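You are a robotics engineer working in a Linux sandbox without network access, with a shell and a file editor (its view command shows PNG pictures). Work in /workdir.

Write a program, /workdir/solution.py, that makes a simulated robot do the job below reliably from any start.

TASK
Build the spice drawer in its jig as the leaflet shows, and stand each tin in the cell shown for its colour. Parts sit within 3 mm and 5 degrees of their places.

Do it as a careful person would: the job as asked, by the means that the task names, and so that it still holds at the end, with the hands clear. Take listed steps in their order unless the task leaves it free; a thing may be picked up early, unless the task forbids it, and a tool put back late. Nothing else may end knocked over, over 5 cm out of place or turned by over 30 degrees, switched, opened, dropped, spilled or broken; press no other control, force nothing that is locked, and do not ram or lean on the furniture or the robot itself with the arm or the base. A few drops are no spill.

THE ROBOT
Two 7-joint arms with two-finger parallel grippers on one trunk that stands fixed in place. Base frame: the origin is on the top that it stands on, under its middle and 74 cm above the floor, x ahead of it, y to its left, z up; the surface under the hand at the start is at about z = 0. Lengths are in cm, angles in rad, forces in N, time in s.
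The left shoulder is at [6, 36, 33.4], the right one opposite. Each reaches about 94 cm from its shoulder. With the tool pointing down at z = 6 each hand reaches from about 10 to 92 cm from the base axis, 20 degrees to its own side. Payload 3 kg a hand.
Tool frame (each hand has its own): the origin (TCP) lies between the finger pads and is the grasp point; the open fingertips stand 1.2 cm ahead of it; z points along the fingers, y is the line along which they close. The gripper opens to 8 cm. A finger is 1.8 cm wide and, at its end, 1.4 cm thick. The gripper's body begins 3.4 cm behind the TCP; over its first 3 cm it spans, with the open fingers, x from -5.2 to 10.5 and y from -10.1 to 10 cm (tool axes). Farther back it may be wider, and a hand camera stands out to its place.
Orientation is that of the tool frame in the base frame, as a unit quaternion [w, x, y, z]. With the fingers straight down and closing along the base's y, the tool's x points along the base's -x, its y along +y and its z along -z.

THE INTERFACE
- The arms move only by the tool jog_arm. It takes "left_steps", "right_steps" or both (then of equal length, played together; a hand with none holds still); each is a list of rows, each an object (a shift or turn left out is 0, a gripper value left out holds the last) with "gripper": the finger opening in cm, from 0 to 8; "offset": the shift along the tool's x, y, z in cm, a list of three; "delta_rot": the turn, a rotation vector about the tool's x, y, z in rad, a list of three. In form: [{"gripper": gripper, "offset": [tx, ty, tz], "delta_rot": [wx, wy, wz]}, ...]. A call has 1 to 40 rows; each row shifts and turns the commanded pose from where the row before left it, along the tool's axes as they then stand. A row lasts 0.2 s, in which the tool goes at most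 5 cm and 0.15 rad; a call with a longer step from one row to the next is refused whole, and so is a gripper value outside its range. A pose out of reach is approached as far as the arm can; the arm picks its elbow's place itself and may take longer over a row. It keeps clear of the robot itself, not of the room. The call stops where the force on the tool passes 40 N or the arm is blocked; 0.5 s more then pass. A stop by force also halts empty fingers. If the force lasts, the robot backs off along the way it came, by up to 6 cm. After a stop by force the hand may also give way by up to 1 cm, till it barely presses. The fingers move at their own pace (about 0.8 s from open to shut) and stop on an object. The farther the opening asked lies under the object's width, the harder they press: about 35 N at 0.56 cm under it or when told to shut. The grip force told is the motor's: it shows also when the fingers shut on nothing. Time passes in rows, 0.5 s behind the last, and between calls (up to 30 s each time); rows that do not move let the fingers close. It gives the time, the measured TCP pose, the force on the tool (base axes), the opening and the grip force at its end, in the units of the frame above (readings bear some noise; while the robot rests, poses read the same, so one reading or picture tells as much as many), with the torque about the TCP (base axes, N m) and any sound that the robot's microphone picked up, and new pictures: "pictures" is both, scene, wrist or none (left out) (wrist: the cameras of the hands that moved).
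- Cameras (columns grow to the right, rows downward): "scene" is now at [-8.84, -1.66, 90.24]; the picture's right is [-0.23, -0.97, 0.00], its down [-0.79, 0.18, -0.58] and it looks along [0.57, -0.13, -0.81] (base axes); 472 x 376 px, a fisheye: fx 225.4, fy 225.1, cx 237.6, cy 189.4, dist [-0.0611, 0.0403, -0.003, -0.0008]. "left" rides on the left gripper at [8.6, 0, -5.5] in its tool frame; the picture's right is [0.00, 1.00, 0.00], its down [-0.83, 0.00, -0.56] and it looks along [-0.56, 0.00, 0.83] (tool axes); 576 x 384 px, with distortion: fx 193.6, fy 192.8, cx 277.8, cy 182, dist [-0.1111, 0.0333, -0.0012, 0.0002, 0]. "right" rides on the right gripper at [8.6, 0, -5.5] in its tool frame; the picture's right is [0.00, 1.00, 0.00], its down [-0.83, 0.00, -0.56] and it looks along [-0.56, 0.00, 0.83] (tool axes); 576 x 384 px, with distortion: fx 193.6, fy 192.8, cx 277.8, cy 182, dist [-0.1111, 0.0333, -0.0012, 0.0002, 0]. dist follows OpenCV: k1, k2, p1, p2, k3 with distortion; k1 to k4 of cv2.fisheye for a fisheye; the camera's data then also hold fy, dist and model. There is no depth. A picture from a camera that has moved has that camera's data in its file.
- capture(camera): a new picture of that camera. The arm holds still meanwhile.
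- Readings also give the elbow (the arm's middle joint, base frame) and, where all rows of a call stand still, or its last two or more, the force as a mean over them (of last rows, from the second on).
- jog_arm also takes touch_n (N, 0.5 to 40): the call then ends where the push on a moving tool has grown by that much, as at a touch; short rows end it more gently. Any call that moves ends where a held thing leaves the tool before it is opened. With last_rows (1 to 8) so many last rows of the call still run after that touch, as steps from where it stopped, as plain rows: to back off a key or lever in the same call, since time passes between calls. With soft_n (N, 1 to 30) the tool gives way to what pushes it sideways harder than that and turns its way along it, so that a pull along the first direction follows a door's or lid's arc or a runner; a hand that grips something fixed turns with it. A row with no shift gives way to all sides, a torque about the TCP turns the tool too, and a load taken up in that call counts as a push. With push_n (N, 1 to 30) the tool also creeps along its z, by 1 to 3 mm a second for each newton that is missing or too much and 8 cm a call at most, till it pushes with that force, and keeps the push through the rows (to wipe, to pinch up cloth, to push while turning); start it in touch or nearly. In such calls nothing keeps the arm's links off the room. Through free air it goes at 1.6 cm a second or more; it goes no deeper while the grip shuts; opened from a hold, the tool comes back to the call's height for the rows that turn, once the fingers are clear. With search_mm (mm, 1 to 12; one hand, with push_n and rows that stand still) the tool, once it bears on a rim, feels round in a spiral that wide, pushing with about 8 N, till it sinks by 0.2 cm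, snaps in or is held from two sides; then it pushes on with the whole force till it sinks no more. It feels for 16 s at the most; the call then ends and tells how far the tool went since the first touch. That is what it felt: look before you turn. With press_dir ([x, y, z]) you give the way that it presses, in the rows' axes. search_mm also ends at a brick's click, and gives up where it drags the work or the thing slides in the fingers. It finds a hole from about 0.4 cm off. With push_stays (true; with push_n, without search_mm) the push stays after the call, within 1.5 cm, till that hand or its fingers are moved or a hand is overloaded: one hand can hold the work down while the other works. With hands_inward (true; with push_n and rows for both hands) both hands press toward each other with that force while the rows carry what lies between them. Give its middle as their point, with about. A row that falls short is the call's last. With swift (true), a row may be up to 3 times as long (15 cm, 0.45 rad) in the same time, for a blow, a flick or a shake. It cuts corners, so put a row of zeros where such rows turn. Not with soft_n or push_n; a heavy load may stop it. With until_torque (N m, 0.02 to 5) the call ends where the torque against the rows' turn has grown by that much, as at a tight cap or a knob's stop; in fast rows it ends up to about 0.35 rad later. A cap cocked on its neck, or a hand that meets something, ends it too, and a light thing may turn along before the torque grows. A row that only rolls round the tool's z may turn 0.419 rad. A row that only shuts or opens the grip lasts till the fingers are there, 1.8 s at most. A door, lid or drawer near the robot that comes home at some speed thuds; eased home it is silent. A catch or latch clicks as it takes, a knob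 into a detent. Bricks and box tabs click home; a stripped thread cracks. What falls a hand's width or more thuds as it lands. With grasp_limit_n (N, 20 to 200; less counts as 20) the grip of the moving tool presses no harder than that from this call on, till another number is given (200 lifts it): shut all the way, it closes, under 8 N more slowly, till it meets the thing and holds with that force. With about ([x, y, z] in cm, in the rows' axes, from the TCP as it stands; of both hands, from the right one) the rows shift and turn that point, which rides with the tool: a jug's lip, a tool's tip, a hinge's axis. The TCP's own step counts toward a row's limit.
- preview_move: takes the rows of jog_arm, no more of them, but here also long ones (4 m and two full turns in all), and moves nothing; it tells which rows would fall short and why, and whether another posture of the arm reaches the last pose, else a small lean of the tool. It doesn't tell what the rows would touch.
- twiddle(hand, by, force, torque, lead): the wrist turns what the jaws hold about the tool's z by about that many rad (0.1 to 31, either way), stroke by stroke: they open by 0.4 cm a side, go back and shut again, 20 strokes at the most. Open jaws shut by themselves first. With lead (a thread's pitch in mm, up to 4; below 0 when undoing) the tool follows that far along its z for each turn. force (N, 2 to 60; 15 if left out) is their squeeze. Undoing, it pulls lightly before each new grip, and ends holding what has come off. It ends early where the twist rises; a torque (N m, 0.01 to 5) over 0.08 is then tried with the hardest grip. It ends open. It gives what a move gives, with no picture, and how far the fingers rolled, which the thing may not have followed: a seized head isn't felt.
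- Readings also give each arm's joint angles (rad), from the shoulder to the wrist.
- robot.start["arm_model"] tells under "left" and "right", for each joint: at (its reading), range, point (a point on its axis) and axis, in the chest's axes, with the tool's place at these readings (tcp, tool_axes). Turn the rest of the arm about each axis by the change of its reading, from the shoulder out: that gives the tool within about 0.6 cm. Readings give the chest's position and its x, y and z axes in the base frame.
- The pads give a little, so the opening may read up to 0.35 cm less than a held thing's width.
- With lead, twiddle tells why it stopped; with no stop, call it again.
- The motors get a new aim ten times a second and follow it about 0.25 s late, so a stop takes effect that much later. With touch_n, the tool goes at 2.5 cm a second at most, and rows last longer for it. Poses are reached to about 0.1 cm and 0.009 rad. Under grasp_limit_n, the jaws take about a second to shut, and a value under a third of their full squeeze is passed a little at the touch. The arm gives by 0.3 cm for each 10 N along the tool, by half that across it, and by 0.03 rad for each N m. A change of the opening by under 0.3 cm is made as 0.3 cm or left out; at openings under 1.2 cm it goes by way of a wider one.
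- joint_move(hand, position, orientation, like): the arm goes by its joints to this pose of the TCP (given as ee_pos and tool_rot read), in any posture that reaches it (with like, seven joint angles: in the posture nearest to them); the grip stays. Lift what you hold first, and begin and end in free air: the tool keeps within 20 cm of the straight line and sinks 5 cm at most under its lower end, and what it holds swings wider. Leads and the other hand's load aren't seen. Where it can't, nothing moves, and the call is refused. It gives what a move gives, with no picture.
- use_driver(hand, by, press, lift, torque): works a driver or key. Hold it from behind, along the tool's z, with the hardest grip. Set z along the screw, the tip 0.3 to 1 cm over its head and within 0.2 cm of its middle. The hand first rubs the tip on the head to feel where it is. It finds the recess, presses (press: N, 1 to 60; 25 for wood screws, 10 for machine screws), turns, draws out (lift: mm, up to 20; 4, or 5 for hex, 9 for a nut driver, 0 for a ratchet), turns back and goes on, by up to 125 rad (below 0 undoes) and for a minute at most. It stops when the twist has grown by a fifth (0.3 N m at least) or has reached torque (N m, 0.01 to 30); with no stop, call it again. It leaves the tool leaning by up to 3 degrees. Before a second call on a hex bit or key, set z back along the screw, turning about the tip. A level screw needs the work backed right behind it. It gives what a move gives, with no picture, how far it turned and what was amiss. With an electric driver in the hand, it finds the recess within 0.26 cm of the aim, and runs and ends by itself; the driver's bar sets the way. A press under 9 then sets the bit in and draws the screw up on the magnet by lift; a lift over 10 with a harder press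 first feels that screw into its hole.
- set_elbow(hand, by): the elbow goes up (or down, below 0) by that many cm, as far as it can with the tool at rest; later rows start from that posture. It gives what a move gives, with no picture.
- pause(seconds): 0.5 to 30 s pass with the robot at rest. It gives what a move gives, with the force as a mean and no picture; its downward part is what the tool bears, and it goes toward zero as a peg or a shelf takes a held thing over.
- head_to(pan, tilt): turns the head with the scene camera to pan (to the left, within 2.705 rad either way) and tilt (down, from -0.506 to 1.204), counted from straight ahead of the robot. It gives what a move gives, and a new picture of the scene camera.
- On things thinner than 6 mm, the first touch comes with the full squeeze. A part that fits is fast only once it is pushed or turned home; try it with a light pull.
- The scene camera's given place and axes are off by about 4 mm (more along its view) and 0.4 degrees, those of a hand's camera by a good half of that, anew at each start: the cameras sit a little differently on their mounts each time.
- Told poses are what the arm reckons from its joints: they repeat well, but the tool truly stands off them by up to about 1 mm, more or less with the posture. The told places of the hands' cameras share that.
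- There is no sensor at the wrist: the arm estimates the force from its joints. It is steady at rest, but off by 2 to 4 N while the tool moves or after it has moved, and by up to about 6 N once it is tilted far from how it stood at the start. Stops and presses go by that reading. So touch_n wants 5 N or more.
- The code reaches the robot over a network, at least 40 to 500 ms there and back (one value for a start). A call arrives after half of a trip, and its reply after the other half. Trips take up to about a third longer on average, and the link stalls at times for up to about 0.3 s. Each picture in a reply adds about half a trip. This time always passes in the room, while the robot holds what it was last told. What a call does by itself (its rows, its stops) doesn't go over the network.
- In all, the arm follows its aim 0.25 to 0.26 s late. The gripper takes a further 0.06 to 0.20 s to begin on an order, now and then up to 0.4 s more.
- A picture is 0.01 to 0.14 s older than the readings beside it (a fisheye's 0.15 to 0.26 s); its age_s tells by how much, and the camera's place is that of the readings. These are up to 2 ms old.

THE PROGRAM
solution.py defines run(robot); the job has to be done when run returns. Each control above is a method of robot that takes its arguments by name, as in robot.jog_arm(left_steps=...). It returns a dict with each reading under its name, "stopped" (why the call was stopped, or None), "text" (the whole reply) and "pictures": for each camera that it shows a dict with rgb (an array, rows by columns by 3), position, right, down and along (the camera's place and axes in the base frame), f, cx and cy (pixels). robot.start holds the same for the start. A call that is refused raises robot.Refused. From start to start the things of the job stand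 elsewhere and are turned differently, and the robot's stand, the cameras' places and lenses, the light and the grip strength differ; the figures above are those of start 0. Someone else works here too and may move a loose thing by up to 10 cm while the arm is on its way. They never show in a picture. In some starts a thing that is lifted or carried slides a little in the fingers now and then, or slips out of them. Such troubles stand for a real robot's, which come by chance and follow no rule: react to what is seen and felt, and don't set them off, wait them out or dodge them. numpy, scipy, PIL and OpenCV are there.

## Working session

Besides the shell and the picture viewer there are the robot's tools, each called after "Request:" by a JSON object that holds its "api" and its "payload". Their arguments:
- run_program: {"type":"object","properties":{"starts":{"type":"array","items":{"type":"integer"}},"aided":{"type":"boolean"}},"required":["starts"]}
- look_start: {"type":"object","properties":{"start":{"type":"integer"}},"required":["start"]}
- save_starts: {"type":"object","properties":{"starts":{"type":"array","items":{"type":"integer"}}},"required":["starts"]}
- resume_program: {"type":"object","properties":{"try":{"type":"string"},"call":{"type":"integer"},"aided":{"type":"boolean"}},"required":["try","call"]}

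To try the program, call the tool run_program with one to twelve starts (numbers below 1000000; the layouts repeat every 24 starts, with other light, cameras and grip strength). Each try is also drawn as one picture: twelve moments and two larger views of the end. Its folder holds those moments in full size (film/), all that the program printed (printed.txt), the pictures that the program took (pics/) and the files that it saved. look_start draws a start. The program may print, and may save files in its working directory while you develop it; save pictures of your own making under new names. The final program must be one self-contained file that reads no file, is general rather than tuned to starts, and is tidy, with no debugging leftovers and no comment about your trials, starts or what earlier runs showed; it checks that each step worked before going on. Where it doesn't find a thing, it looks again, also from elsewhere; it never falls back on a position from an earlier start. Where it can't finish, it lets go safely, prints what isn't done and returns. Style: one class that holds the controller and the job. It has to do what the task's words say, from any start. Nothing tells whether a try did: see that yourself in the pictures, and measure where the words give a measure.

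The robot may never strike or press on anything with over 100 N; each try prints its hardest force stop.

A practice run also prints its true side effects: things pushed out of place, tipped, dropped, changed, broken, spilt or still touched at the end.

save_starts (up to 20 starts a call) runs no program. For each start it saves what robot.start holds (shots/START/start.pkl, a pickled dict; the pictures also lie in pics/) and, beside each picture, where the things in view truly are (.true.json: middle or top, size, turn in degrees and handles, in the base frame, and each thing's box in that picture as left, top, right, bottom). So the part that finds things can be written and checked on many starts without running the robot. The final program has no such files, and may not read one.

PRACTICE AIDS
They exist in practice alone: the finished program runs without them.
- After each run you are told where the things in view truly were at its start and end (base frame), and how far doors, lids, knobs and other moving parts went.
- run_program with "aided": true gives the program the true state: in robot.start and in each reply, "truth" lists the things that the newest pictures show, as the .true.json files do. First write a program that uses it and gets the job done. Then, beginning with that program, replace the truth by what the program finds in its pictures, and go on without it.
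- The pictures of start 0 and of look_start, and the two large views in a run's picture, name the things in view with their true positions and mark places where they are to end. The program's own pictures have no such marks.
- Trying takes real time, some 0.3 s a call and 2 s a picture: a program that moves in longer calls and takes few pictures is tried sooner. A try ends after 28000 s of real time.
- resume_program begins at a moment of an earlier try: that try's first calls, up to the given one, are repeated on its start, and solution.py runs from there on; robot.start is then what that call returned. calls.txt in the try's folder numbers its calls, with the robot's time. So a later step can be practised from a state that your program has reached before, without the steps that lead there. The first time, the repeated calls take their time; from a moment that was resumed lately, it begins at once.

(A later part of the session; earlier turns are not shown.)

```bash
cd /workdir && ls && wc -l src/*.py && cat dev/spy.py && cat dev/chaos_t.py dev/drops.py
```

```text
dev
mk.sh
pics
runs
shots
solution.py
src
start0
tmp
    53 src/a_head.py
   300 src/b_vision.py
   119 src/c_kit.py
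   119 src/d_tins.py
    30 src/e_leaflet.py
   129 src/f_arms.py
   215 src/f_fallen.py
    83 src/f_grips.py
   383 src/g_job.py
   275 src/h_boards.py
   232 src/i_tins.py
  1938 total


# ---- development wrapper
import pickle, traceback, time as _time, sys as _sys
np.set_printoptions(precision=2, suppress=True, linewidth=200)
LAST = [0]
_slip_of = slip_of
def slip_of(m, v):
    LAST[0] = _slip_of(m, v); return LAST[0]
MERIT = [0]
_edge_merit = edge_merit
def edge_merit(v):
    MERIT[0] = _edge_merit(v); return MERIT[0]
TROUBLES = []
def attempt(self, step, *a):
    try: step(*a)
    except (RuntimeError, self.robot.Refused) as e:
        print('#%d TROUBLE' % self.robot.n, e, 'merit %.2f' % MERIT[0]); TROUBLES.append('#%d %s' % (self.robot.n, str(e)[4:].replace('for cell ', '').replace('divider ', '')[:32])); return False
    return True
Job.attempt = attempt
class Spy:
    def __init__(s, robot):
        s.r = robot; s.start = robot.start; s.Refused = robot.Refused; s.log = []; s.n = 0; s.truth = None
    def __getattr__(s, name):
        def call(**kw):
            s.n += 1
            try: r = getattr(s.r, name)(**kw)
            except s.Refused as e:
                s.log.append((name, kw, str(e))); print('  REFUSED', name, e); raise
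            s.log.append((name, kw, r))
            if 'truth' in r: s.truth = r['truth']
            if name == 'preview_move' and 'fall short' in r['text']: print('  #%d preview' % s.n, r['text'].split('(', 1)[1][:70])
            if r.get('stopped'):
                h = 'left' if 'left_steps' in kw else 'right'
                print('  #%d STOP' % s.n, r['stopped'][:110], r.get(h + '_ee_pos'), r.get(h + '_wrist_force'))
            if 'sound' in r['text'] or 'heard' in r['text']: print('  #%d SOUND' % s.n, [l for l in r['text'].split('\n') if 'sound' in l or 'heard' in l])
            return r
        return call
def trace(job, spy):
    def wrap_(name, after):
        f = getattr(job, name)
        def g(*a, **k):
            r = f(*a, **k)
            try: after(r, *a, **k)
            except Exception: traceback.print_exc(file=_sys.stdout)
            return r
        setattr(job, name, g)
    def off(f): return np.r_[f.play.off[:3], 100 * f.play.off[3:]]
    def vec(T): return np.r_[T[:3, 3], 100 * turn_of(T)]
    def mnt(h): return vec(inverse(h.told) @ relative(h.mount))
    def truth(p):
        if not spy.truth: return ''
        t = min(spy.truth, key=lambda t: np.linalg.norm(np.array(t['centre'][:2]) - p[:2]))
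        return 'T %s %s y%s t%s %s' % (t['name'][:7], t['centre'], t['yaw'], t['tilt'], t['foot_top_z'])
    H = {
     'survey': lambda r, a: print('#%d survey jig' % spy.n, world(job.jig)[:2, 3], '%.4f' % yaw_of(world(job.jig)), 'page', world(job.page.parent)[:2, 3], 'L', mnt(job.left), 'R', mnt(job.right), '\n   tins', *[world(t.frame)[:2, 3].round(1) for t in job.tins]),
     'sight_racked': lambda r, b, *a: print('#%d ==' % spy.n, b.name, 'racked', world(b.frame)[:3, 3], off(b.frame), 'share %.2f' % found_share(b.frame), truth(world(b.frame)[:3, 3])),
     'sight_held': lambda r, h, V, B: print('  #%d held' % spy.n, len(V), off(h.load.frame)[[0, 2, 4]], 'mnt', off(h.mount)[:3], 'jig', off(job.jig), 'sh %.2f' % found_share(*B), 'tcp', job.tool(h)[:3, 3],
          *(['miss', vec(inverse(job.slot_pose(h.load)) @ world(V[-1].bodies[-1]))] if hasattr(h.load, 'seated') and B else [])),
     'sits_level': lambda r, b, v: None if r and not np.any(np.abs(LAST[0]) > (.11, .11, .015)) else print('     #%d slip %s' % (spy.n, r), LAST[0], 'tcp', job.tool(job.left)[:3, 3], '' if r else '!!'),
     'approach': lambda r, h, t, g, o: r and print('#%d PLAN' % spy.n, t.name, world(t.frame)[:3, 3], h.name, polar(h, g), 'open %.1f strain %.2f' % (o, strain(h, g)), len(t.tried)),
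     'take': lambda r, h, t, g, w, held: print('  #%d took' % spy.n, h.name, 'w', job.width(h), 'tool in thing', vec(inverse(t.frame.local))),
     'carry_tin': lambda r, h, t, S: print('  #%d over' % spy.n, r, polar(h, job.tool(h))),
     'sight_tin': lambda r, h, t, e, *a: print('  #%d tin' % spy.n, h.name, world(t.frame)[:3, 3], 'moved', r[:2], 'merit %.2f' % MERIT[0], 'inJ', carry(inverse(world(job.jig)), world(t.frame)[:3, 3])[:2] - t.cell if a else '', truth(world(t.frame)[:3, 3])),
     'match_around': lambda r, t, p: print('#%d MATCH' % spy.n, t.name, p, 'merit %.2f' % r[1], (r[0] @ middle_of(t))[:3, 3], 'yaw %.0f tilt %.0f' % (np.degrees(yaw_of(r[0])), np.degrees(np.arccos(r[0][2, 2]))), truth((r[0] @ middle_of(t))[:3, 3])),
     'pass_right': lambda r, b: print('  #%d PASSED right' % spy.n, job.width(job.right), truth((job.pose_of(b) @ middle_of(b))[:3, 3])),
     'pass_left': lambda r, b: print('  #%d PASSED left' % spy.n, (job.pose_of(b) @ middle_of(b))[:3, 3], 'pitch %.1f' % np.degrees(job.pose_of(b)[2, 0]), truth((job.pose_of(b) @ middle_of(b))[:3, 3])),
     'put_back': lambda r, b: print('  #%d PUT BACK' % spy.n, world(b.frame)[:3, 3], truth(world(b.frame)[:3, 3])),
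     'inspect': lambda r: print('#%d INSPECT' % spy.n, *['%d:%.2f' % (t.done, np.linalg.norm((world(t.frame)[:3, 3] - job.cell_of(t))[:2])) for t in job.tins]),
     'insert': lambda r, b, n: print('  #%d INSERT' % spy.n, b.name, n, r),
     'enter': lambda r, b, e, n, V: print('  #%d ENTER' % spy.n, b.name, e, n, r, job.now['left_wrist_force']),
     'press_home': lambda r, b: print('  #%d seated' % spy.n, b.name, truth(world(b.frame)[:3, 3]), 't', job.now['time_s']),
    }
    for k, v in H.items():
        if hasattr(job, k): wrap_(k, v)
def run(robot):
    import contextlib, io
    live = not isinstance(robot, Spy); spy = Spy(robot) if live else robot
    job = Job(spy); trace(job, spy); t0 = _time.process_time(); globals()['JOB'] = job
    out = open('trace.txt', 'w', buffering=1) if live else _sys.stdout
    last = ''
    with contextlib.redirect_stdout(out):
        try: globals().get('script', Job.run)(job)
        except Exception as e: traceback.print_exc(file=_sys.stdout); last = repr(e)
    print('END', sum(t.done for t in job.boards), sum(t.done for t in job.tins), 'cpu %.0f' % (_time.process_time() - t0), last, *TROUBLES[:12], sep='|')
    if live:
        for name, kw, r in spy.log:
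            if isinstance(r, dict):
                for p in r.get('pictures', {}).values(): p['rgb'] = cv2.imencode('.png', p['rgb'])[1]
        pickle.dump((robot.start, spy.log), open('log.pkl', 'wb'))
def bulk_work(self, things):
    failed = []
    while thing := next(iter([t for t in things if self.holder(t) or not t.frame] + [t for t in things if not t.done]), None):
        thing.steps += 1
        if thing.steps > 9:
            print('#%d GIVEUP' % self.robot.n, thing.name); failed.append(thing.name); things = [t for t in things if t is not thing]
            if self.holder(thing) or thing.shape is not TIN: break
            continue
        self.attempt(self.unroll, self.right)
        self.attempt(self.locate if not thing.frame else self.move_tin if thing.shape is TIN else self.mount_board, thing)
    TROUBLES[:] = ['%d troubles' % len(TROUBLES)] + ['GIVEUP ' + f for f in failed]
def script(job):
    rng = rng_of(job); plan = {}
    for k in rng.permutation(10)[:7]: plan[job.tins[k].name] = int(rng.integers(2, 9) if rng.random() < 0.8 else rng.integers(9, 20))
    print(plan); Dropper(job, plan)
    if any(job.attempt(job.survey, a) for a in (0, 5, -4)): bulk_work(job, job.boards + job.tins)
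    for hand in sorted(job.hands, key=lambda hand: hand.parked): job.attempt(job.clear_away, hand)
class Dropper:
    """dev only: lets go of the load after so many rows"""
    def __init__(s, job, plan):
        s.job = job; s.plan = plan; s.jog = job.jog; job.jog = s
    def __call__(s, hand, rows, **o):
        name = hand.load and hand.load.name
        if name in s.plan and 'offset' in rows[0] and 'touch_n' not in o:
            if s.plan[name] < len(rows):
                i = s.plan.pop(name); w = s.job.width(hand)
                rows = [dict(r) for r in rows[:i + 2]]; rows[i]['gripper'] = min(w + 1.2, 8)
                load, hand.load = hand.load, None
                s.jog(hand, rows); print('#%d DROP' % s.job.robot.n, name, s.job.tool(hand)[:3, 3]); hand.load = load
                s.job.robot.pause(seconds=1); s.jog(hand, [{'gripper': 0.0}])
                raise RuntimeError('not dropped')
            s.plan[name] -= len(rows)
        return s.jog(hand, rows, **o)
def rng_of(job):
    return np.random.default_rng(int(abs(job.now['left_ee_pos'][0] * 1000 + job.now['right_ee_pos'][1] * 37) + job.now['pictures']['scene']['rgb'].sum()) % 99991)
```

```bash
cd /workdir && cat src/g_job.py
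```

```text
# ---------------------------------------------------------------- the job

SEATED = (0.04, 0.04, 0.02, 0.004, 0.001, 0.002)
RACKED = (0.3, 0.1, 0.03, 0.02, 0, 0.003)
HELD = (0.12, 0.01, 0.1, 0.001, 0.002, 0.001)
NUDGES = [(0, 0), (0, 0), (0.08, 0), (-0.08, 0), (0, 0.08), (0, -0.08)]
ROOMY, TIGHT = Record(slack=1.8, gap=0.5), Record(slack=0.8, gap=0.1)
HANDOVER = downward((46, 5, 27), 1.9, np.pi / 2)
LOOKOUTS = [(0, 0), (-6, 5), (0, -20), (0, 20), (-18, 0), (14, 0), (-14, -30), (10, -38)]
MOST_STEPS = 20


class Job:
    """The controller and the job. A step that goes wrong raises RuntimeError, and leaves noted what is where."""

    def __init__(self, robot):
        self.robot, self.now = robot, robot.start
        self.left, self.right = self.hands = [make_hand(robot.start, name) for name in ('left', 'right')]
        self.jig, self.page, self.discs, self.fixtures = None, None, None, []
        self.boards = make_boards()
        self.tins = [make_tin(f'tin for cell {k + 1}', cell) for k, cell in enumerate(CELLS)]

    # ------------------------------------------------------------ what is where

    def tool(self, hand):
        w, *axis = self.now[hand.name + '_tool_rot']
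        return pose(self.now[hand.name + '_ee_pos'], Rotation.from_quat([*axis, w]).as_rotvec())

    def width(self, hand):
        return self.now[hand.name + '_width']

    def holder(self, thing):
        return next((hand for hand in self.hands if hand.load is thing), None)

    def pose_of(self, thing):
        hand = self.holder(thing)
        return self.tool(hand) @ relative(thing.frame) if hand else world(thing.frame)

    def put(self, thing, frame, hand=None):
        """Note where a thing is now: in the room, or in that hand."""
        if self.holder(thing):
            self.holder(thing).load = None
        if hand:
            hand.load = thing
        thing.frame = frame

    def lose(self, thing, why):
        thing.lost, thing.done, thing.astray = self.pose_of(thing), False, True
        self.put(thing, None)
        raise RuntimeError(f'the {thing.name} {why}')

    def scenery(self, *spared):
        """The frames of all that is known to stand about."""
        spared += (self.left.load, self.right.load)
        frames = [thing.frame for thing in self.boards + self.tins if not any(thing is other for other in spared)]
        return [frame for frame in [self.jig, self.page, *self.fixtures, *frames] if frame]

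    def built(self):
        return [self.jig] + [board.frame for board in self.boards if board.done]

    def obstacles(self, *spared, spacing=1.5):
        """Points on the robot's trunk and on the scenery; the leaflet gets a wide berth."""
        clouds = [column((0, 0, 0), (0, 0, 4), 8), column((0, 0, 0), (-4, 0, 40), 4)]
        clouds += [column((6, y, 0), (6, y, 33), 7) for y in (-36, 36)]
        for frame in self.scenery(*spared):
            blocks = frame.shape.blocks + ((-1, 1) if frame is self.page else 0)
            clouds.append(carry(world(frame), TIN_SURFACE if frame.shape is TIN else surface(blocks, spacing)))
        return np.concatenate(clouds)

    def room(self, hand):
        """The boxes that a hand and its load fill."""
        room = hand_room(self.width(hand))
        if hand.load:
            corners = grid(*bounds(surface(hand.load.shape.blocks, 99)))
            room = np.r_[room, [bounds(carry(relative(hand.load.frame), corners))]]
        return room

    # ------------------------------------------------------------ moving

    def jog(self, hand, rows, **options):
        """Play the rows as far as the arm reaches. Tells whether nothing stopped it."""
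        hand.parked = False
        for first in range(0, len(rows), 40):
            self.now = self.robot.jog_arm(**{hand.name + '_steps': rows[first:first + 40]}, **options)
            for each in self.hands:
                if each.load and (self.width(each) < 0.3 or each is hand and 'left the tool' in str(self.now['stopped'])):
                    self.lose(each.load, 'has slipped out of the fingers')
            if self.now['stopped'] or 'out of reach' in self.now['text']:
                break
        return not self.now['stopped']

    def move(self, hand, *poses, step=4.5, **options):
        return self.jog(hand, rows_through([self.tool(hand), *poses], step), **options)

    def slide(self, hand, by, step=2.0, **options):
        return self.move(hand, shifted(self.tool(hand), by), step=step, **options)

    def to_height(self, hand, z, step=2.0, **options):
        return self.slide(hand, (0, 0, z - self.tool(hand)[2, 3]), step, **options)

    def grip(self, hand, opening):
        self.jog(hand, [{'gripper': float(min(opening, 8))}])
        return self.width(hand)

    def release(self, hand, opening, lift=5):
        self.grip(hand, opening)
        self.move(hand, raised(self.tool(hand), lift), step=1.5)

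    def can_follow(self, hand, poses, slack):
        """Whether the arm reaches the last of these poses, and misses no more than a few high ones by that slack."""
        poses = [self.tool(hand)] + poses[::-(len(poses) // 41 + 1)][::-1]
        try:
            text = self.robot.preview_move(**{hand.name + '_steps': rows_through(poses, 400, 7)})['text']
        except self.robot.Refused:
            return False
        miss = re.search(r'fall short: row ([\d, ]+).*?short by ([\d.]+) cm', text)
        if miss and float(miss[2]) < slack:
            rows = [int(row) for row in miss[1].split(',')]
            return len(rows) < 2.5 * slack and all(poses[row][2, 3] > 13 for row in rows) and rows[-1] < len(poses) - 2
        return 'fall short' not in text

    def other(self, hand):
        return self.right if hand is self.left else self.left

    def leads(self, hand, room, cloud):
        """How a way may begin: at once; from an awkward pose by going back the way that the hand came; and where the
        hand cannot rise, by levelling it or by a step outward."""
        tool = self.tool(hand)
        yield []
        if strain(hand, tool) > 0.4:
            back = list(takewhile(lambda T: clearance(cloud, room, T) > 0.1, hand.trail[::-1]))
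            yield from (back[:len(back) * k // 3] for k in (1, 2) if len(back) > 5)
        if tool[2, 3] < 14 and not self.can_follow(hand, [shifted(tool, (0, 0, z)) for z in (3, 6, 9)], 1):
            stop = polar(hand, tool)
            steps = [from_polar(hand, *stop + by) for by in ((0, 0, 1, 0, 0, -stop[5]), (3, 0, 4, 0, 0, 0))]
            yield from ([T] for T in steps if clearance(cloud, room, T) > 0.1)

    def way_to(self, hand, goal, height=CRUISE, tries=12, then=(), slack=1.2):
        """A clear way to the goal that the arm can follow, and from which it can go on to more poses. Or None."""
        room, cloud, other = self.room(hand), self.obstacles(), self.other(hand)
        if other.load:
            cloud = np.r_[cloud, carry(self.tool(other), surface(self.room(other)))]
        for lead in self.leads(hand, room, cloud):
            for way in islice(ways(hand, lead[-1] if lead else self.tool(hand), goal, room, cloud, height), tries):
                if self.can_follow(hand, [*lead, *way, *then], slack):
                    return lead + way
        return None

    def make_room_for(self, hand):
        other = self.other(hand)
        if self.jig and not other.parked and not other.load:
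            self.park(other)

    def follow(self, hand, way):
        """Follow a way. Where the arm falls short of a pose on it, go on with the next ones."""
        if not way:
            raise RuntimeError(f'the {hand.name} hand finds no way')
        hand.trail, rest = [], way
        while rest:
            if not self.move(hand, *rest):
                raise RuntimeError(f'the {hand.name} arm was stopped on its way')
            misses = np.array([apart(self.tool(hand), T) for T in rest]) / (0.3, 0.02)
            arrived = misses[-1].max() < 1 or len(rest) == 1
            rest = [] if arrived else rest[misses.sum(1).argmin() + 2:] or rest[-1:]
        hand.trail = way
        if misses[-1].max() > 1.8:
            raise RuntimeError(f'the {hand.name} hand does not get to its goal')

    def travel(self, hand, goal, height=CRUISE):
        self.make_room_for(hand)
        self.follow(hand, self.way_to(hand, goal, height))

    def park(self, hand):
        if not hand.parked:
            goal, height = downward((30, 62 * hand.side, 35), 0.5 * hand.side), CRUISE if self.page else 33
            self.follow(hand, self.way_to(hand, goal, height) or self.way_to(hand, goal, height, slack=8))
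            hand.parked = True

    def approach(self, hand, thing, grip, opening):
        """Bring the open hand over a grip that wasn't tried on the thing yet. Tells whether it got there."""
        if any(each is hand and np.all(np.less(apart(grip, T), (0.5, 0.1))) for each, T in thing.tried):
            return False
        thing.tried.append((hand, grip))
        self.make_room_for(hand)
        way = self.way_to(hand, raised(grip, 5), tries=2, then=[grip])
        if way:
            self.grip(hand, opening)
            self.follow(hand, way)
        return bool(way)

    def clasp(self, hand, thing, grip, width, before=None):
        """Feel down into a grip and shut the fingers. If they don't find the thing there, back off; it is lost."""
        opening, start = self.width(hand), self.tool(hand)
        before = raised(grip, 2.3) if before is None else before
        if self.move(hand, before, step=0.5, touch_n=10):
            self.move(hand, grip, step=0.5, touch_n=10)
        if apart(self.tool(hand), grip)[0] < 0.4 and abs(self.grip(hand, 0) - width) < 0.35:
            return
        self.grip(hand, opening)
        self.move(hand, shifted(self.tool(hand), (before - grip)[:3, 3]), start, step=1)
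        if self.holder(thing):
            raise RuntimeError(f'the {hand.name} hand does not get hold of the {thing.name}')
        self.lose(thing, 'is not between the fingers')

    def take(self, hand, thing, grip, width, held):
        """Clasp a thing that is to sit in the hand like that, and note how it does."""
        self.clasp(hand, thing, grip, width)
        short = (inverse(self.tool(hand)) @ grip)[:3, 3] * (1, 0, 1)
        self.put(thing, make_frame(shifted(held, short), shape=thing.shape), hand)

    # ------------------------------------------------------------ looking

    def look(self, hand, error=ARM_JITTER):
        picture = self.robot.capture(camera=hand.name)['pictures'][hand.name]
        tool = make_frame(told_pose(picture) @ inverse(hand.told), play=make_play(error),
                          shape=gripper_shape(max(self.width(hand), 0.1)))
        return make_view(picture, make_frame(hand.mount.local, tool, hand.mount.play), tool)

    def look_from(self, hand, goal, height=CRUISE):
        self.travel(hand, goal, height)
        return self.look(hand, ARM_ERROR)

    def look_around(self, point):
        """Views down on a place from four sides, by the hand that gets there more easily."""
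        def goals(hand):
            radius, bearing = polar(hand, pose(point))[:2]
            radius = radius.clip(29, 62)
            return [from_polar(hand, radius + out, bearing + across / radius, 21, -across / 40, pitch)
                    for out, across, pitch in ((1.8, -11, -0.1), (1.8, 4, -0.1), (11, 11, -0.6), (11, -4, -0.6))]

        hand = min(self.hands, key=lambda h: sum(strain(h, T) for T in goals(h)) + 0.3 * h.parked
                   + abs(polar(h, pose(point))[0] - 45) / 20)
        self.make_room_for(hand)
        self.grip(hand, 0)
        views = []
        for goal in goals(hand):
            options = (self.way_to(hand, shifted(goal, by), 21, 3) for by in ((0, 0, 0), (-3, 0, 7), (-9, 0, 2)))
            if way := next(filter(None, options), None):
                self.follow(hand, way)
                views.append(self.look(hand, ARM_ERROR))
        return views

    def stage(self, views, bodies, tin_shape=TIN):
        """Have the views match these bodies; the rest of the scenery only hides them."""
        screens = [frame for frame in self.scenery() if not any(frame is body for body in bodies)]
        for view in views:
            view.bodies = [facing(view, body, tin_shape) if body.shape is TIN else body for body in bodies]
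            view.screens = screens + ([view.tool] if view.tool else [])

    def at_jig(self, x, y, z, yaw=0.0, pitch=0.0):
        return downward((*carry(world(self.jig), (x, y, 0))[:2], z), yaw_of(world(self.jig)) + yaw, pitch)

    def match_around(self, thing, point):
        """The likeliest pose of a lost thing around a point on the table, and how sure it is."""
        views, front = self.look_around((*point, 0)), make_frame(pose(), self.jig, shape=FRONT)
        if len(views) < 2:
            return thing.lost, 0.0
        self.stage(views, [])
        for view in views:
            view.screens = [front, make_frame(pose(), shape=TRUNK)] + view.screens
        return best_match(views, thing, np.r_[point, 3], [front] + [board.frame for board in self.boards if board.frame])

    def locate(self, thing):
        """Look for a lost thing where it was lost, and then farther off."""
        for offset in LOOKOUTS:
            point = thing.lost[:2, 3] + offset
            T, merit = self.match_around(thing, point)
            middle = (T @ middle_of(thing))[:2, 3]
            if merit > LIKELY and np.linalg.norm(middle - point) > (9 if merit > SURE else 3):
                closer = self.match_around(thing, middle)
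                T, merit = closer if closer[1] > min(SURE, merit - 0.1) else (T, merit)
            if merit > SURE:
                return self.put(thing, make_frame(tidied(T) if thing.shape is TIN else T, shape=thing.shape))
        thing.steps += MOST_STEPS // 2
        raise RuntimeError(f'the {thing.name} is not found')

    # ------------------------------------------------------------ the survey

    def overview(self, aside):
        """Views of the whole table: by the head, with both arms out of its way, and by the hands from high up."""
        self.park(self.right)
        self.park(self.left)
        picture = self.robot.capture(camera='scene')['pictures']['scene']
        views = [make_view(picture, make_frame(told_pose(picture), play=make_play((0.4, 0.4, 0.5, 0.005, 0.005, 0.005))))]
        for hand, places in ((self.right, [(38, -48), (56, -42), (54, -12), (33, -15)]), (self.left, [(33, 10)])):
            self.park(self.other(hand))
            self.grip(hand, 0)
            views += [self.look_from(hand, downward((x - abs(aside) / 3, y + aside, 33), 0, -0.44), 33) for x, y in places]
        return views

    def find_jig(self, views):
        jig = make_frame(pose((30, 5, 0)), play=make_play((1, 1, 0, 0, 0, 0.05)), shape=DRAWER)
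        views = [views[0], *views[-2:]]
        self.jig, self.page, self.fixtures = None, None, []
        for board in self.boards:
            board.frame = None
        self.stage(views, [jig])
        search(views, jig, grid(span(14, 0.6), span(35, 0.6), [0], [0], [0], span(0.18, 0.06)), 1.6)
        search(views[1:], jig, grid(span(2, 0.25), span(2, 0.25), [0], [0], [0], span(0.06, 0.02)))
        fit(views[1:], [jig.play])
        if found_share(jig) < 0.45:
            raise RuntimeError('the jig is not found')
        rebase(jig)
        self.jig, self.fixtures = jig, [make_frame(pose(), jig, shape=shape) for shape in (RACK, FITTINGS)]
        for board in self.boards:
            self.rack(board, board.racked[0, 3])

    def find_leaflet(self, views):
        foot = make_frame(world(self.jig) @ pose((25, 0, 0)), play=make_play((1, 1, 0, 0, 0, 0.05)))
        self.page = make_frame(pose(turn=(0, PAGE_LEAN, 0)), foot, make_play((0, 0, 0.3, 0, 0.02, 0)), PAGE)
        self.stage(views, [self.page])
        search(views, self.page, grid(span(6, 0.5), span(6, 0.5), [0], [0], [0], span(0.15, 0.025)), 2, foot)
        fit(views, [foot.play, self.page.play], (8, 6, 4, 3, 2))
        if found_share(self.page) < 0.4:
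            raise RuntimeError('the leaflet is not found')

    def read_leaflet(self, views):
        foot = self.page.parent
        close = self.look_from(self.left, downward(carry(world(foot), (-6, -11, 15)), yaw_of(world(foot)), 0.26))
        self.stage(views + [close], [self.page])
        fit(views + [close], [foot.play, self.page.play])
        self.discs = disc_colours(close, self.page)

    def calibrate(self, views):
        """Find how the cameras sit on their mounts from how the drawer looks from several sides."""
        close = []
        for hand, places in ((self.right, [(10, -14, 14, 0.3), (9, -6, 14, 1.57), (12, -8, 20, 0.9, -0.17)]),
                             (self.left, [(10, -14, 14), (9, -2, 14, 0.87), (14, 0, 22, 0, -0.17), (9, 6, 14, -1.57)])):
            self.grip(hand, 8)
            goals = [self.at_jig(*place) for place in places]
            close += [self.look_from(hand, goal) for goal in goals if strain(hand, goal) < 0.9]
        wrists = views[1:] + close
        self.stage(views + close, [self.jig])
        for view in close:
            rebase(self.jig)
            supposed = self.jig.local
            search([view], self.jig, grid(span(0.7, 0.1), span(0.7, 0.1), span(0.4, 0.1), [0], [0], [0]), 1.0)
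            view.tool.play.off[:3] = (supposed - self.jig.local)[:3, 3] @ view.tool.local[:3, :3]
            self.jig.local = supposed
        mounts = [self.left.mount, self.right.mount]
        fit(wrists, [frame.play for frame in [self.jig] + mounts + [view.tool for view in wrists]], (4, 3, 3, 2))
        if found_share(self.jig) < 0.5:
            raise RuntimeError('the drawer does not look as it should')
        fit(views[:1], [views[0].camera.play])
        rebase(self.jig, (0.15, 0.15, 0.07, 0.002, 0.002, 0.004))
        for hand in self.hands:
            hand.mount = make_frame(relative(hand.mount), play=make_play((0.08, 0.04, 0.04, 0.0015, 0.0015, 0.0015)))

    def find_tins(self, views):
        """Find the tins, and tell by their colours which is which."""
        self.stage(views, [])
        feet, scores = tin_map(views, np.arange(-6, 76, 0.4), np.arange(-68, 40, 0.4))
        for frame, taken in ((self.jig, [(-4, 22, -19, 19, -1, 1), (-8, 23, 19, 46, -1, 1)]),
                             (self.page.parent, [(-1, 18, -22, 22, -1, 1)]),
                             (make_frame(pose()), [(-9, 8, -7, 7, -1, 1)] + mirrored((-9, 13, 27, 45, -1, 1)))):
            scores[within(carry(inverse(world(frame)), feet), np.reshape(taken, (-1, 3, 2)))] = 0
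        guesses = peaks(feet, scores, len(self.tins) + 2)
        frames = [make_frame(pose(foot), play=make_play((0.5, 0.5, 0, 0, 0, 0)), shape=TIN) for foot, _ in guesses]
        self.stage(views[1:], frames)
        fit(views[1:], [frame.play for frame in frames])
        merits = [score + found_share(*[v.bodies[k] for v in views[1:]]) / 2 for k, (_, score) in enumerate(guesses)]
        frames = [frames[k] for k in np.argsort(merits)[::-1][:len(self.tins)] if merits[k] > 0.55]
        if len(frames) < len(self.tins):
            raise RuntimeError('not all tins are found')
        self.stage(views, frames)
        seen, shown = tints([[tin_colour(view, frame) for frame in frames] for view in views]), tints([self.discs])
        if np.isnan(seen).any():
            raise RuntimeError('not all tins show their colour')
        for tin, choice in zip(self.tins, linear_sum_assignment(((shown[:, None] - seen) ** 2).sum(-1))[1]):
            tin.frame = frames[choice]
            for view in views[1:]:
                note_colours(view, tin)

    def survey(self, aside):
        views = self.overview(aside)
        self.find_jig(views)
        self.find_leaflet(views)
        self.calibrate(views)
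        self.read_leaflet(views)
        self.find_tins(views)
```

```bash
cd /workdir && cat src/h_boards.py
```

```text
    # ------------------------------------------------------------ boards: from the rack into the drawer

    def rack(self, board, x):
        """Suppose the board to stand upright in its lane, that far along."""
        self.put(board, make_frame(pose((x, *board.racked[1:3, 3])), self.jig, make_play(RACKED), board.shape))
        board.astray = False

    def grip_pose(self, board, along, pitch=0.0):
        T = self.pose_of(board)
        return downward(carry(T, (along, 0, board.height - 0.6)), yaw_of(T), pitch)

    def sight_racked(self, board, along, pitch=0.0):
        """Hover over a board in the rack and see where it stands. Gives the pose to grip it in."""
        hand = self.left
        self.grip(hand, board.thick + 1.4)
        self.travel(hand, shifted(self.grip_pose(board, along, pitch), (0, 0, 4.5)), 14)
        view, x = self.look(hand), relative(board.frame)[0, 3]
        for reach in (1.5, 10):
            self.rack(board, x)
            self.stage([view], [board.frame])
            search([view], board.frame, grid([0], span(0.25, 0.05), [0], [0], [0], [0]), 1.0)
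            view.bodies = [make_frame(pose(), board.frame, shape=crosswise(board.shape))]
            search([view], view.bodies[0], grid(span(reach, 0.05), [0], [0], [0], [0], [0]), 1.0, board.frame, reach / 3)
            view.bodies = [board.frame]
            fit([view], [board.frame.play])
            if found_share(board.frame) > 0.45:
                return self.grip_pose(board, along, pitch)
        self.rack(board, x)
        return self.lose(board, 'is not in its lane')

    def draw_out(self, board):
        """Slide a board that stands too near the shoulder along its lane till the upright hand reaches it."""
        hand, along = self.left, min(board.half - 1.4, 6.5)
        lane = world(board.frame)[:3, 0]
        start = carry(world(board.frame), (board.grip, 0, 0))
        by = next(d for d in np.arange(0, 60, 0.5) if np.linalg.norm((start + d * lane)[:2] - hand.shoulder) > 31)
        if by < 0.6:
            return
        radius = polar(hand, self.grip_pose(board, along))[0]
        self.clasp(hand, board, self.sight_racked(board, along, -0.05 * max(32 - radius, 0)), board.thick)
        before = self.tool(hand)[:3, 3]
        slid = self.slide(hand, by * lane + (0, 0, 0.1), 0.5, touch_n=15)
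        board.frame.local = board.frame.local @ pose(((self.tool(hand)[:3, 3] - before) @ lane, 0, 0))
        self.release(hand, board.thick + 1.4, 4)
        if not slid:
            raise RuntimeError(f'the {board.name} sticks in its lane')

    def take_board(self, board):
        hand = self.left
        self.draw_out(board)
        self.clasp(hand, board, self.sight_racked(board, board.grip), board.thick)
        x, _, z = carry(inverse(self.tool(hand)), world(board.frame)[:3, 3])
        self.put(board, make_frame(pose((x, 0, z), (0, np.pi, 0)), play=make_play(HELD), shape=board.shape), hand)
        board.lane, board.astray = self.pose_of(board), True
        view = self.look(hand)
        self.sight_held(hand, [view], [])
        board.marks = top_marks(board, view)
        self.to_height(hand, 12, 1.5)

    def sight_held(self, hand, views, built):
        """Measure the thing in the hand and what is built in the same pictures."""
        held = hand.load.frame
        self.stage(views, built)
        for view in views:
            view.bodies.append(make_frame(held.local, view.tool, held.play, held.shape))
        fit(views, [frame.play for frame in [held, hand.mount] + built + [view.tool for view in views]], (5, 4, 3, 2))

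    def sits_level(self, board, view):
        """Whether the board is still level in the fingers. Notes how far it has slid down in them."""
        along, down, tilt = slip_of(board.marks, view)
        if abs(down - board.marks.slid) > 0.15:
            board.frame.local = shifted(board.frame.local, (0, 0, down - board.marks.slid))
            board.marks.slid = down
        return abs(along) < 0.22 and -0.25 < down < 0.65 and abs(tilt) < (0.035 if board.half > 10 else 0.135)

    def hosts(self, board):
        """The boards in the drawer that this one crosses."""
        return [host for host in self.boards if host.done and abs(host.seated[:3, 0] @ board.seated[:3, 0]) < 0.5]

    def slot_pose(self, board):
        """Where a board has to stand to meet the slots of those that it crosses."""
        nominal, crossings = world(self.jig) @ board.seated, []
        for host in self.hosts(board):
            point = np.array([carry(inverse(board.seated), host.seated[:3, 3])[0], 0, 3])
            moved = inverse(nominal) @ world(host.frame) @ inverse(host.seated) @ board.seated
            crossings.append((point[0], *(carry(moved, point) - point)[:2]))
        if len(crossings) < 2:
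            return nominal
        along, dx, dy = np.transpose(crossings)
        yaw, y = np.polyfit(along, dy, 1)
        return nominal @ pose((dx.mean(), y, 0), (0, 0, yaw))

    def over_slot(self, board, foot, nudge=(0, 0)):
        """The tool pose that holds the board's foot at that height, in line with its slots."""
        return self.slot_pose(board) @ pose((*nudge, foot - FLOOR)) @ inverse(relative(board.frame))

    def line_up(self, board, foot, nudge, views):
        """Bring the board's foot to that height, in line with its slots. Gives the shift that is still missing, or
        None where the board has moved in the fingers."""
        hand, ends = self.left, grid((-board.half, board.half), [0], [0])
        for tries in range(4):
            views = views + [self.look(hand)]
            if not self.sits_level(board, views[-1]):
                return None
            self.sight_held(hand, views, self.built())
            tool, goal = world(views[-1].tool), self.over_slot(board, foot, nudge)
            miss = carry(goal @ relative(board.frame), ends) - carry(tool @ relative(board.frame), ends)
            if tries == 3 or np.all(np.abs(miss) < (0.08, 0.08, 0.25)):
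                return miss.mean(0)
            above = shifted(goal, (0, 0, 0.7))
            self.jog(hand, rows_through([tool, above], 0.7) + rows_through([above, goal], 0.18))

    def enter(self, board, entry, nudge, views):
        """Line the board up over its slots and start it in them. Tells whether it went in level."""
        hand, miss = self.left, self.line_up(board, entry + 0.35, nudge, views)
        if miss is None:
            return False
        held = relative(board.frame)
        hover = shifted(self.tool(hand), miss * (0.6, 0.6, 1)) @ held
        way = [hover @ pose((x, 0, z), (0, pitch, 0)) @ inverse(held) for x, z, pitch in board.way_in]
        return self.move(hand, *way, step=0.13, touch_n=15) and self.sits_level(board, self.look(hand))

    def insert(self, board, nudge):
        """Lower the board through its slots as far as it goes freely. Tells whether it has entered them all."""
        hand, views = self.left, []
        hover = self.over_slot(board, board.entries[0][0] + 1.2, (board.entries[0][1], 0))
        if board.half > 12:
            self.travel(hand, hover @ pose((7, 0, 0)), 15)
            views = [self.look(hand)]
            self.move(hand, hover)
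        else:
            self.travel(hand, hover, 15)
        for k, (entry, shift) in enumerate(board.entries):
            if k and not self.to_height(hand, self.over_slot(board, entry + 0.35)[2, 3], 0.2, touch_n=12):
                return False
            if not self.enter(board, entry, np.add(nudge, (shift, 0)), views):
                return False
        end = self.over_slot(board, FLOOR + board.drop)[2, 3]
        self.to_height(hand, end, 0.2, touch_n=12)
        return self.tool(hand)[2, 3] < end + 0.6 or self.sits_level(board, self.look(hand))

    def press_home(self, board):
        """Press on a board with shut fingers, and feel whether its top is down where it belongs."""
        hand = self.left
        top = self.grip_pose(board, board.grip) @ pose((0, 0, -1.8))
        self.grip(hand, 0)
        if apart(self.tool(hand), top)[0] > 6 or apart(self.tool(hand), top)[1] > 0.1:
            self.travel(hand, shifted(top, (0, 0, 5)), 12)
        self.move(hand, shifted(top, (0, 0, 3)), shifted(top, (0, 0, 0.5)), step=0.4, touch_n=12)
        for force in (12, 28):
            touched = not self.to_height(hand, top[2, 3] - 0.3 - force / 20, 0.12, touch_n=force)
            seated = touched and -0.6 < self.tool(hand)[2, 3] - top[2, 3] < 0.25
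            if seated or not touched:
                break
        self.to_height(hand, 11)
        if not seated:
            self.lose(board, 'does not sit in its place')

    def seat(self, board):
        """Let go of a board that stands in its slots, and press it home."""
        held = self.holder(board)
        self.put(board, make_frame(board.seated, self.jig, make_play(SEATED), board.shape))
        if held:
            self.release(held, board.thick + 1.2, 11 - self.tool(held)[2, 3])
        self.press_home(board)
        board.done = True

    def mount_board(self, board):
        """Bring a board one step on: into its slots or, if it has gone astray, back to its lane."""
        if board.astray:
            return self.fetch_back(board)
        self.take_board(board)
        board.tries += 1
        if not self.insert(board, NUDGES[(board.tries - 1) % len(NUDGES)]):
            raise RuntimeError(f'the {board.name} does not go into its slots')
        return self.seat(board)

    # ------------------------------------------------------------ boards: back to the rack

    def pick_up(self, board):
        hand = self.left
        for grip in islice(board_grips(hand, board, world(board.frame), self.obstacles(board, spacing=0.7)), 40):
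            if self.approach(hand, board, grip.pose, grip.opening):
                self.take(hand, board, grip.pose, grip.width, grip.held)
                self.move(hand, raised(self.tool(hand), 4), step=0.4)
                return board.tried.clear()
        board.tried.clear()
        return self.lose(board, 'lies where no hand can take it')

    def pass_right(self, board):
        """Give the board's end to the right hand, which turns it upright."""
        left, right, held = self.left, self.right, relative(board.frame)
        roll = min((np.pi / 2, -np.pi / 2, np.pi), key=lambda roll: (
            HANDOVER @ pose(turn=(0, 0, roll)) @ inverse(held @ end_hold(board)))[2, 2])
        grip = HANDOVER @ pose(turn=(0, 0, roll))
        self.travel(left, grip @ inverse(held @ end_hold(board)), 27)
        self.grip(right, 6)
        self.travel(right, HANDOVER @ pose((0, 0, -7)), 27)
        right.rolled = True
        self.move(right, self.tool(right) @ pose(turn=(0, 0, roll / 2)), grip @ pose((0, 0, -7)))
        self.clasp(right, board, grip, board.thick, grip @ pose((0, 0, -4)))
        self.put(board, make_frame(inverse(end_hold(board)), shape=board.shape), right)
        self.release(left, self.width(left) + 2, 7)
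        self.unroll(right)

    def unroll(self, hand):
        """Turn a hand back about its fingers, after it was turned to take a board's end."""
        if hand.rolled:
            tool = self.tool(hand)
            roll = wrap(turn_of(inverse(HANDOVER) @ tool)[2] - 0.8) + 0.8
            self.move(hand, *[tool @ pose(turn=(0, 0, -roll * part)) for part in (0.5, 1)])
            hand.rolled = False

    def pass_left(self, board):
        """See how the right hand holds the board, and take it over by its top."""
        left, right = self.left, self.right
        self.grip(left, board.thick + 3)
        hover = shifted(self.grip_pose(board, min(board.grip, 0)), (0, 0, 5))
        views = [self.look_from(left, hover @ pose((0, y, z)), 27) for y, z in ((9, -2), (0, 0))]
        end = make_frame(self.pose_of(board) @ pose(end_hold(board)[:3, 3]), play=make_play((0.3, 0.2, 0.3, 0.02, 0.03, 0.01)))
        body = make_frame(pose(-end_hold(board)[:3, 3]), end, shape=board.shape)
        self.stage(views, [body])
        search(views, body, grid(span(0.6, 0.2), span(0.3, 0.15), span(0.9, 0.15), [0], span(0.2, 0.01) - 0.1, [0]), 1.3, end)
        fit(views, [end.play])
        board.frame.local = inverse(self.tool(right)) @ world(body)
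        local = downward((min(board.grip, 0), 0, board.height - 0.6))
        self.take(left, board, world(body) @ local, board.thick, inverse(local))
        self.grip(right, 6)
        self.move(right, self.tool(right) @ pose((0, 0, -7)), step=2)

    def put_back(self, board):
        """Stand the held board in its lane again, which levels it."""
        hand, lane = self.left, world(self.jig) @ board.racked if board.lane is None else board.lane
        self.make_room_for(hand)
        if self.tool(hand)[2, 3] < 14:
            self.to_height(hand, 14, 0.4)
        for along in (0, 3, 6):
            goal = lane @ pose((along, 0, 0)) @ inverse(relative(board.frame))
            if way := self.way_to(hand, shifted(goal, (0, 0, 6.5)), then=[goal]):
                break
        self.follow(hand, way)

        def lower(aside):
            over = shifted(goal, aside * lane[:3, 1])
            self.move(hand, shifted(over, (0, 0, self.tool(hand)[2, 3] - over[2, 3] + 0.6)), step=0.3)
            self.move(hand, shifted(over, (0, 0, -1)), step=0.2, touch_n=10)
            return self.tool(hand)[2, 3] - over[2, 3]

        heights = {}
        for aside in (0, 0.15, -0.15, 0.3, -0.3):
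            heights[aside] = lower(aside)
            if heights[aside] < max(0.5, max(heights.values()) - 0.8):
                break
            self.to_height(hand, goal[2, 3] + heights[aside] + 1.2, 0.4)
        else:
            if lower(min(heights, key=heights.get)) > max(heights.values()) - 0.8:
                raise RuntimeError(f'the {board.name} does not go into its lane')
        self.rack(board, (inverse(world(self.jig)) @ self.pose_of(board))[0, 3])
        self.release(hand, board.thick + 1.2)

    def fetch_back(self, board):
        """Bring a board back to its lane, unless it has fallen right into its slots."""
        if not self.holder(board):
            offs = [inverse(world(self.jig) @ board.seated) @ world(board.frame) @ twin for twin in board.twins]
            if any(np.abs(off[:3, 3]).max() < 0.6 and np.linalg.norm(turn_of(off)) < 0.2 for off in offs):
                return self.seat(board)
            self.pick_up(board)
        if self.left.load and relative(board.frame)[2, 2] > -0.75:
            self.pass_right(board)
        if self.right.load:
            self.pass_left(board)
        self.put_back(board)
        for host in self.hosts(board):
            self.press_home(host)
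```

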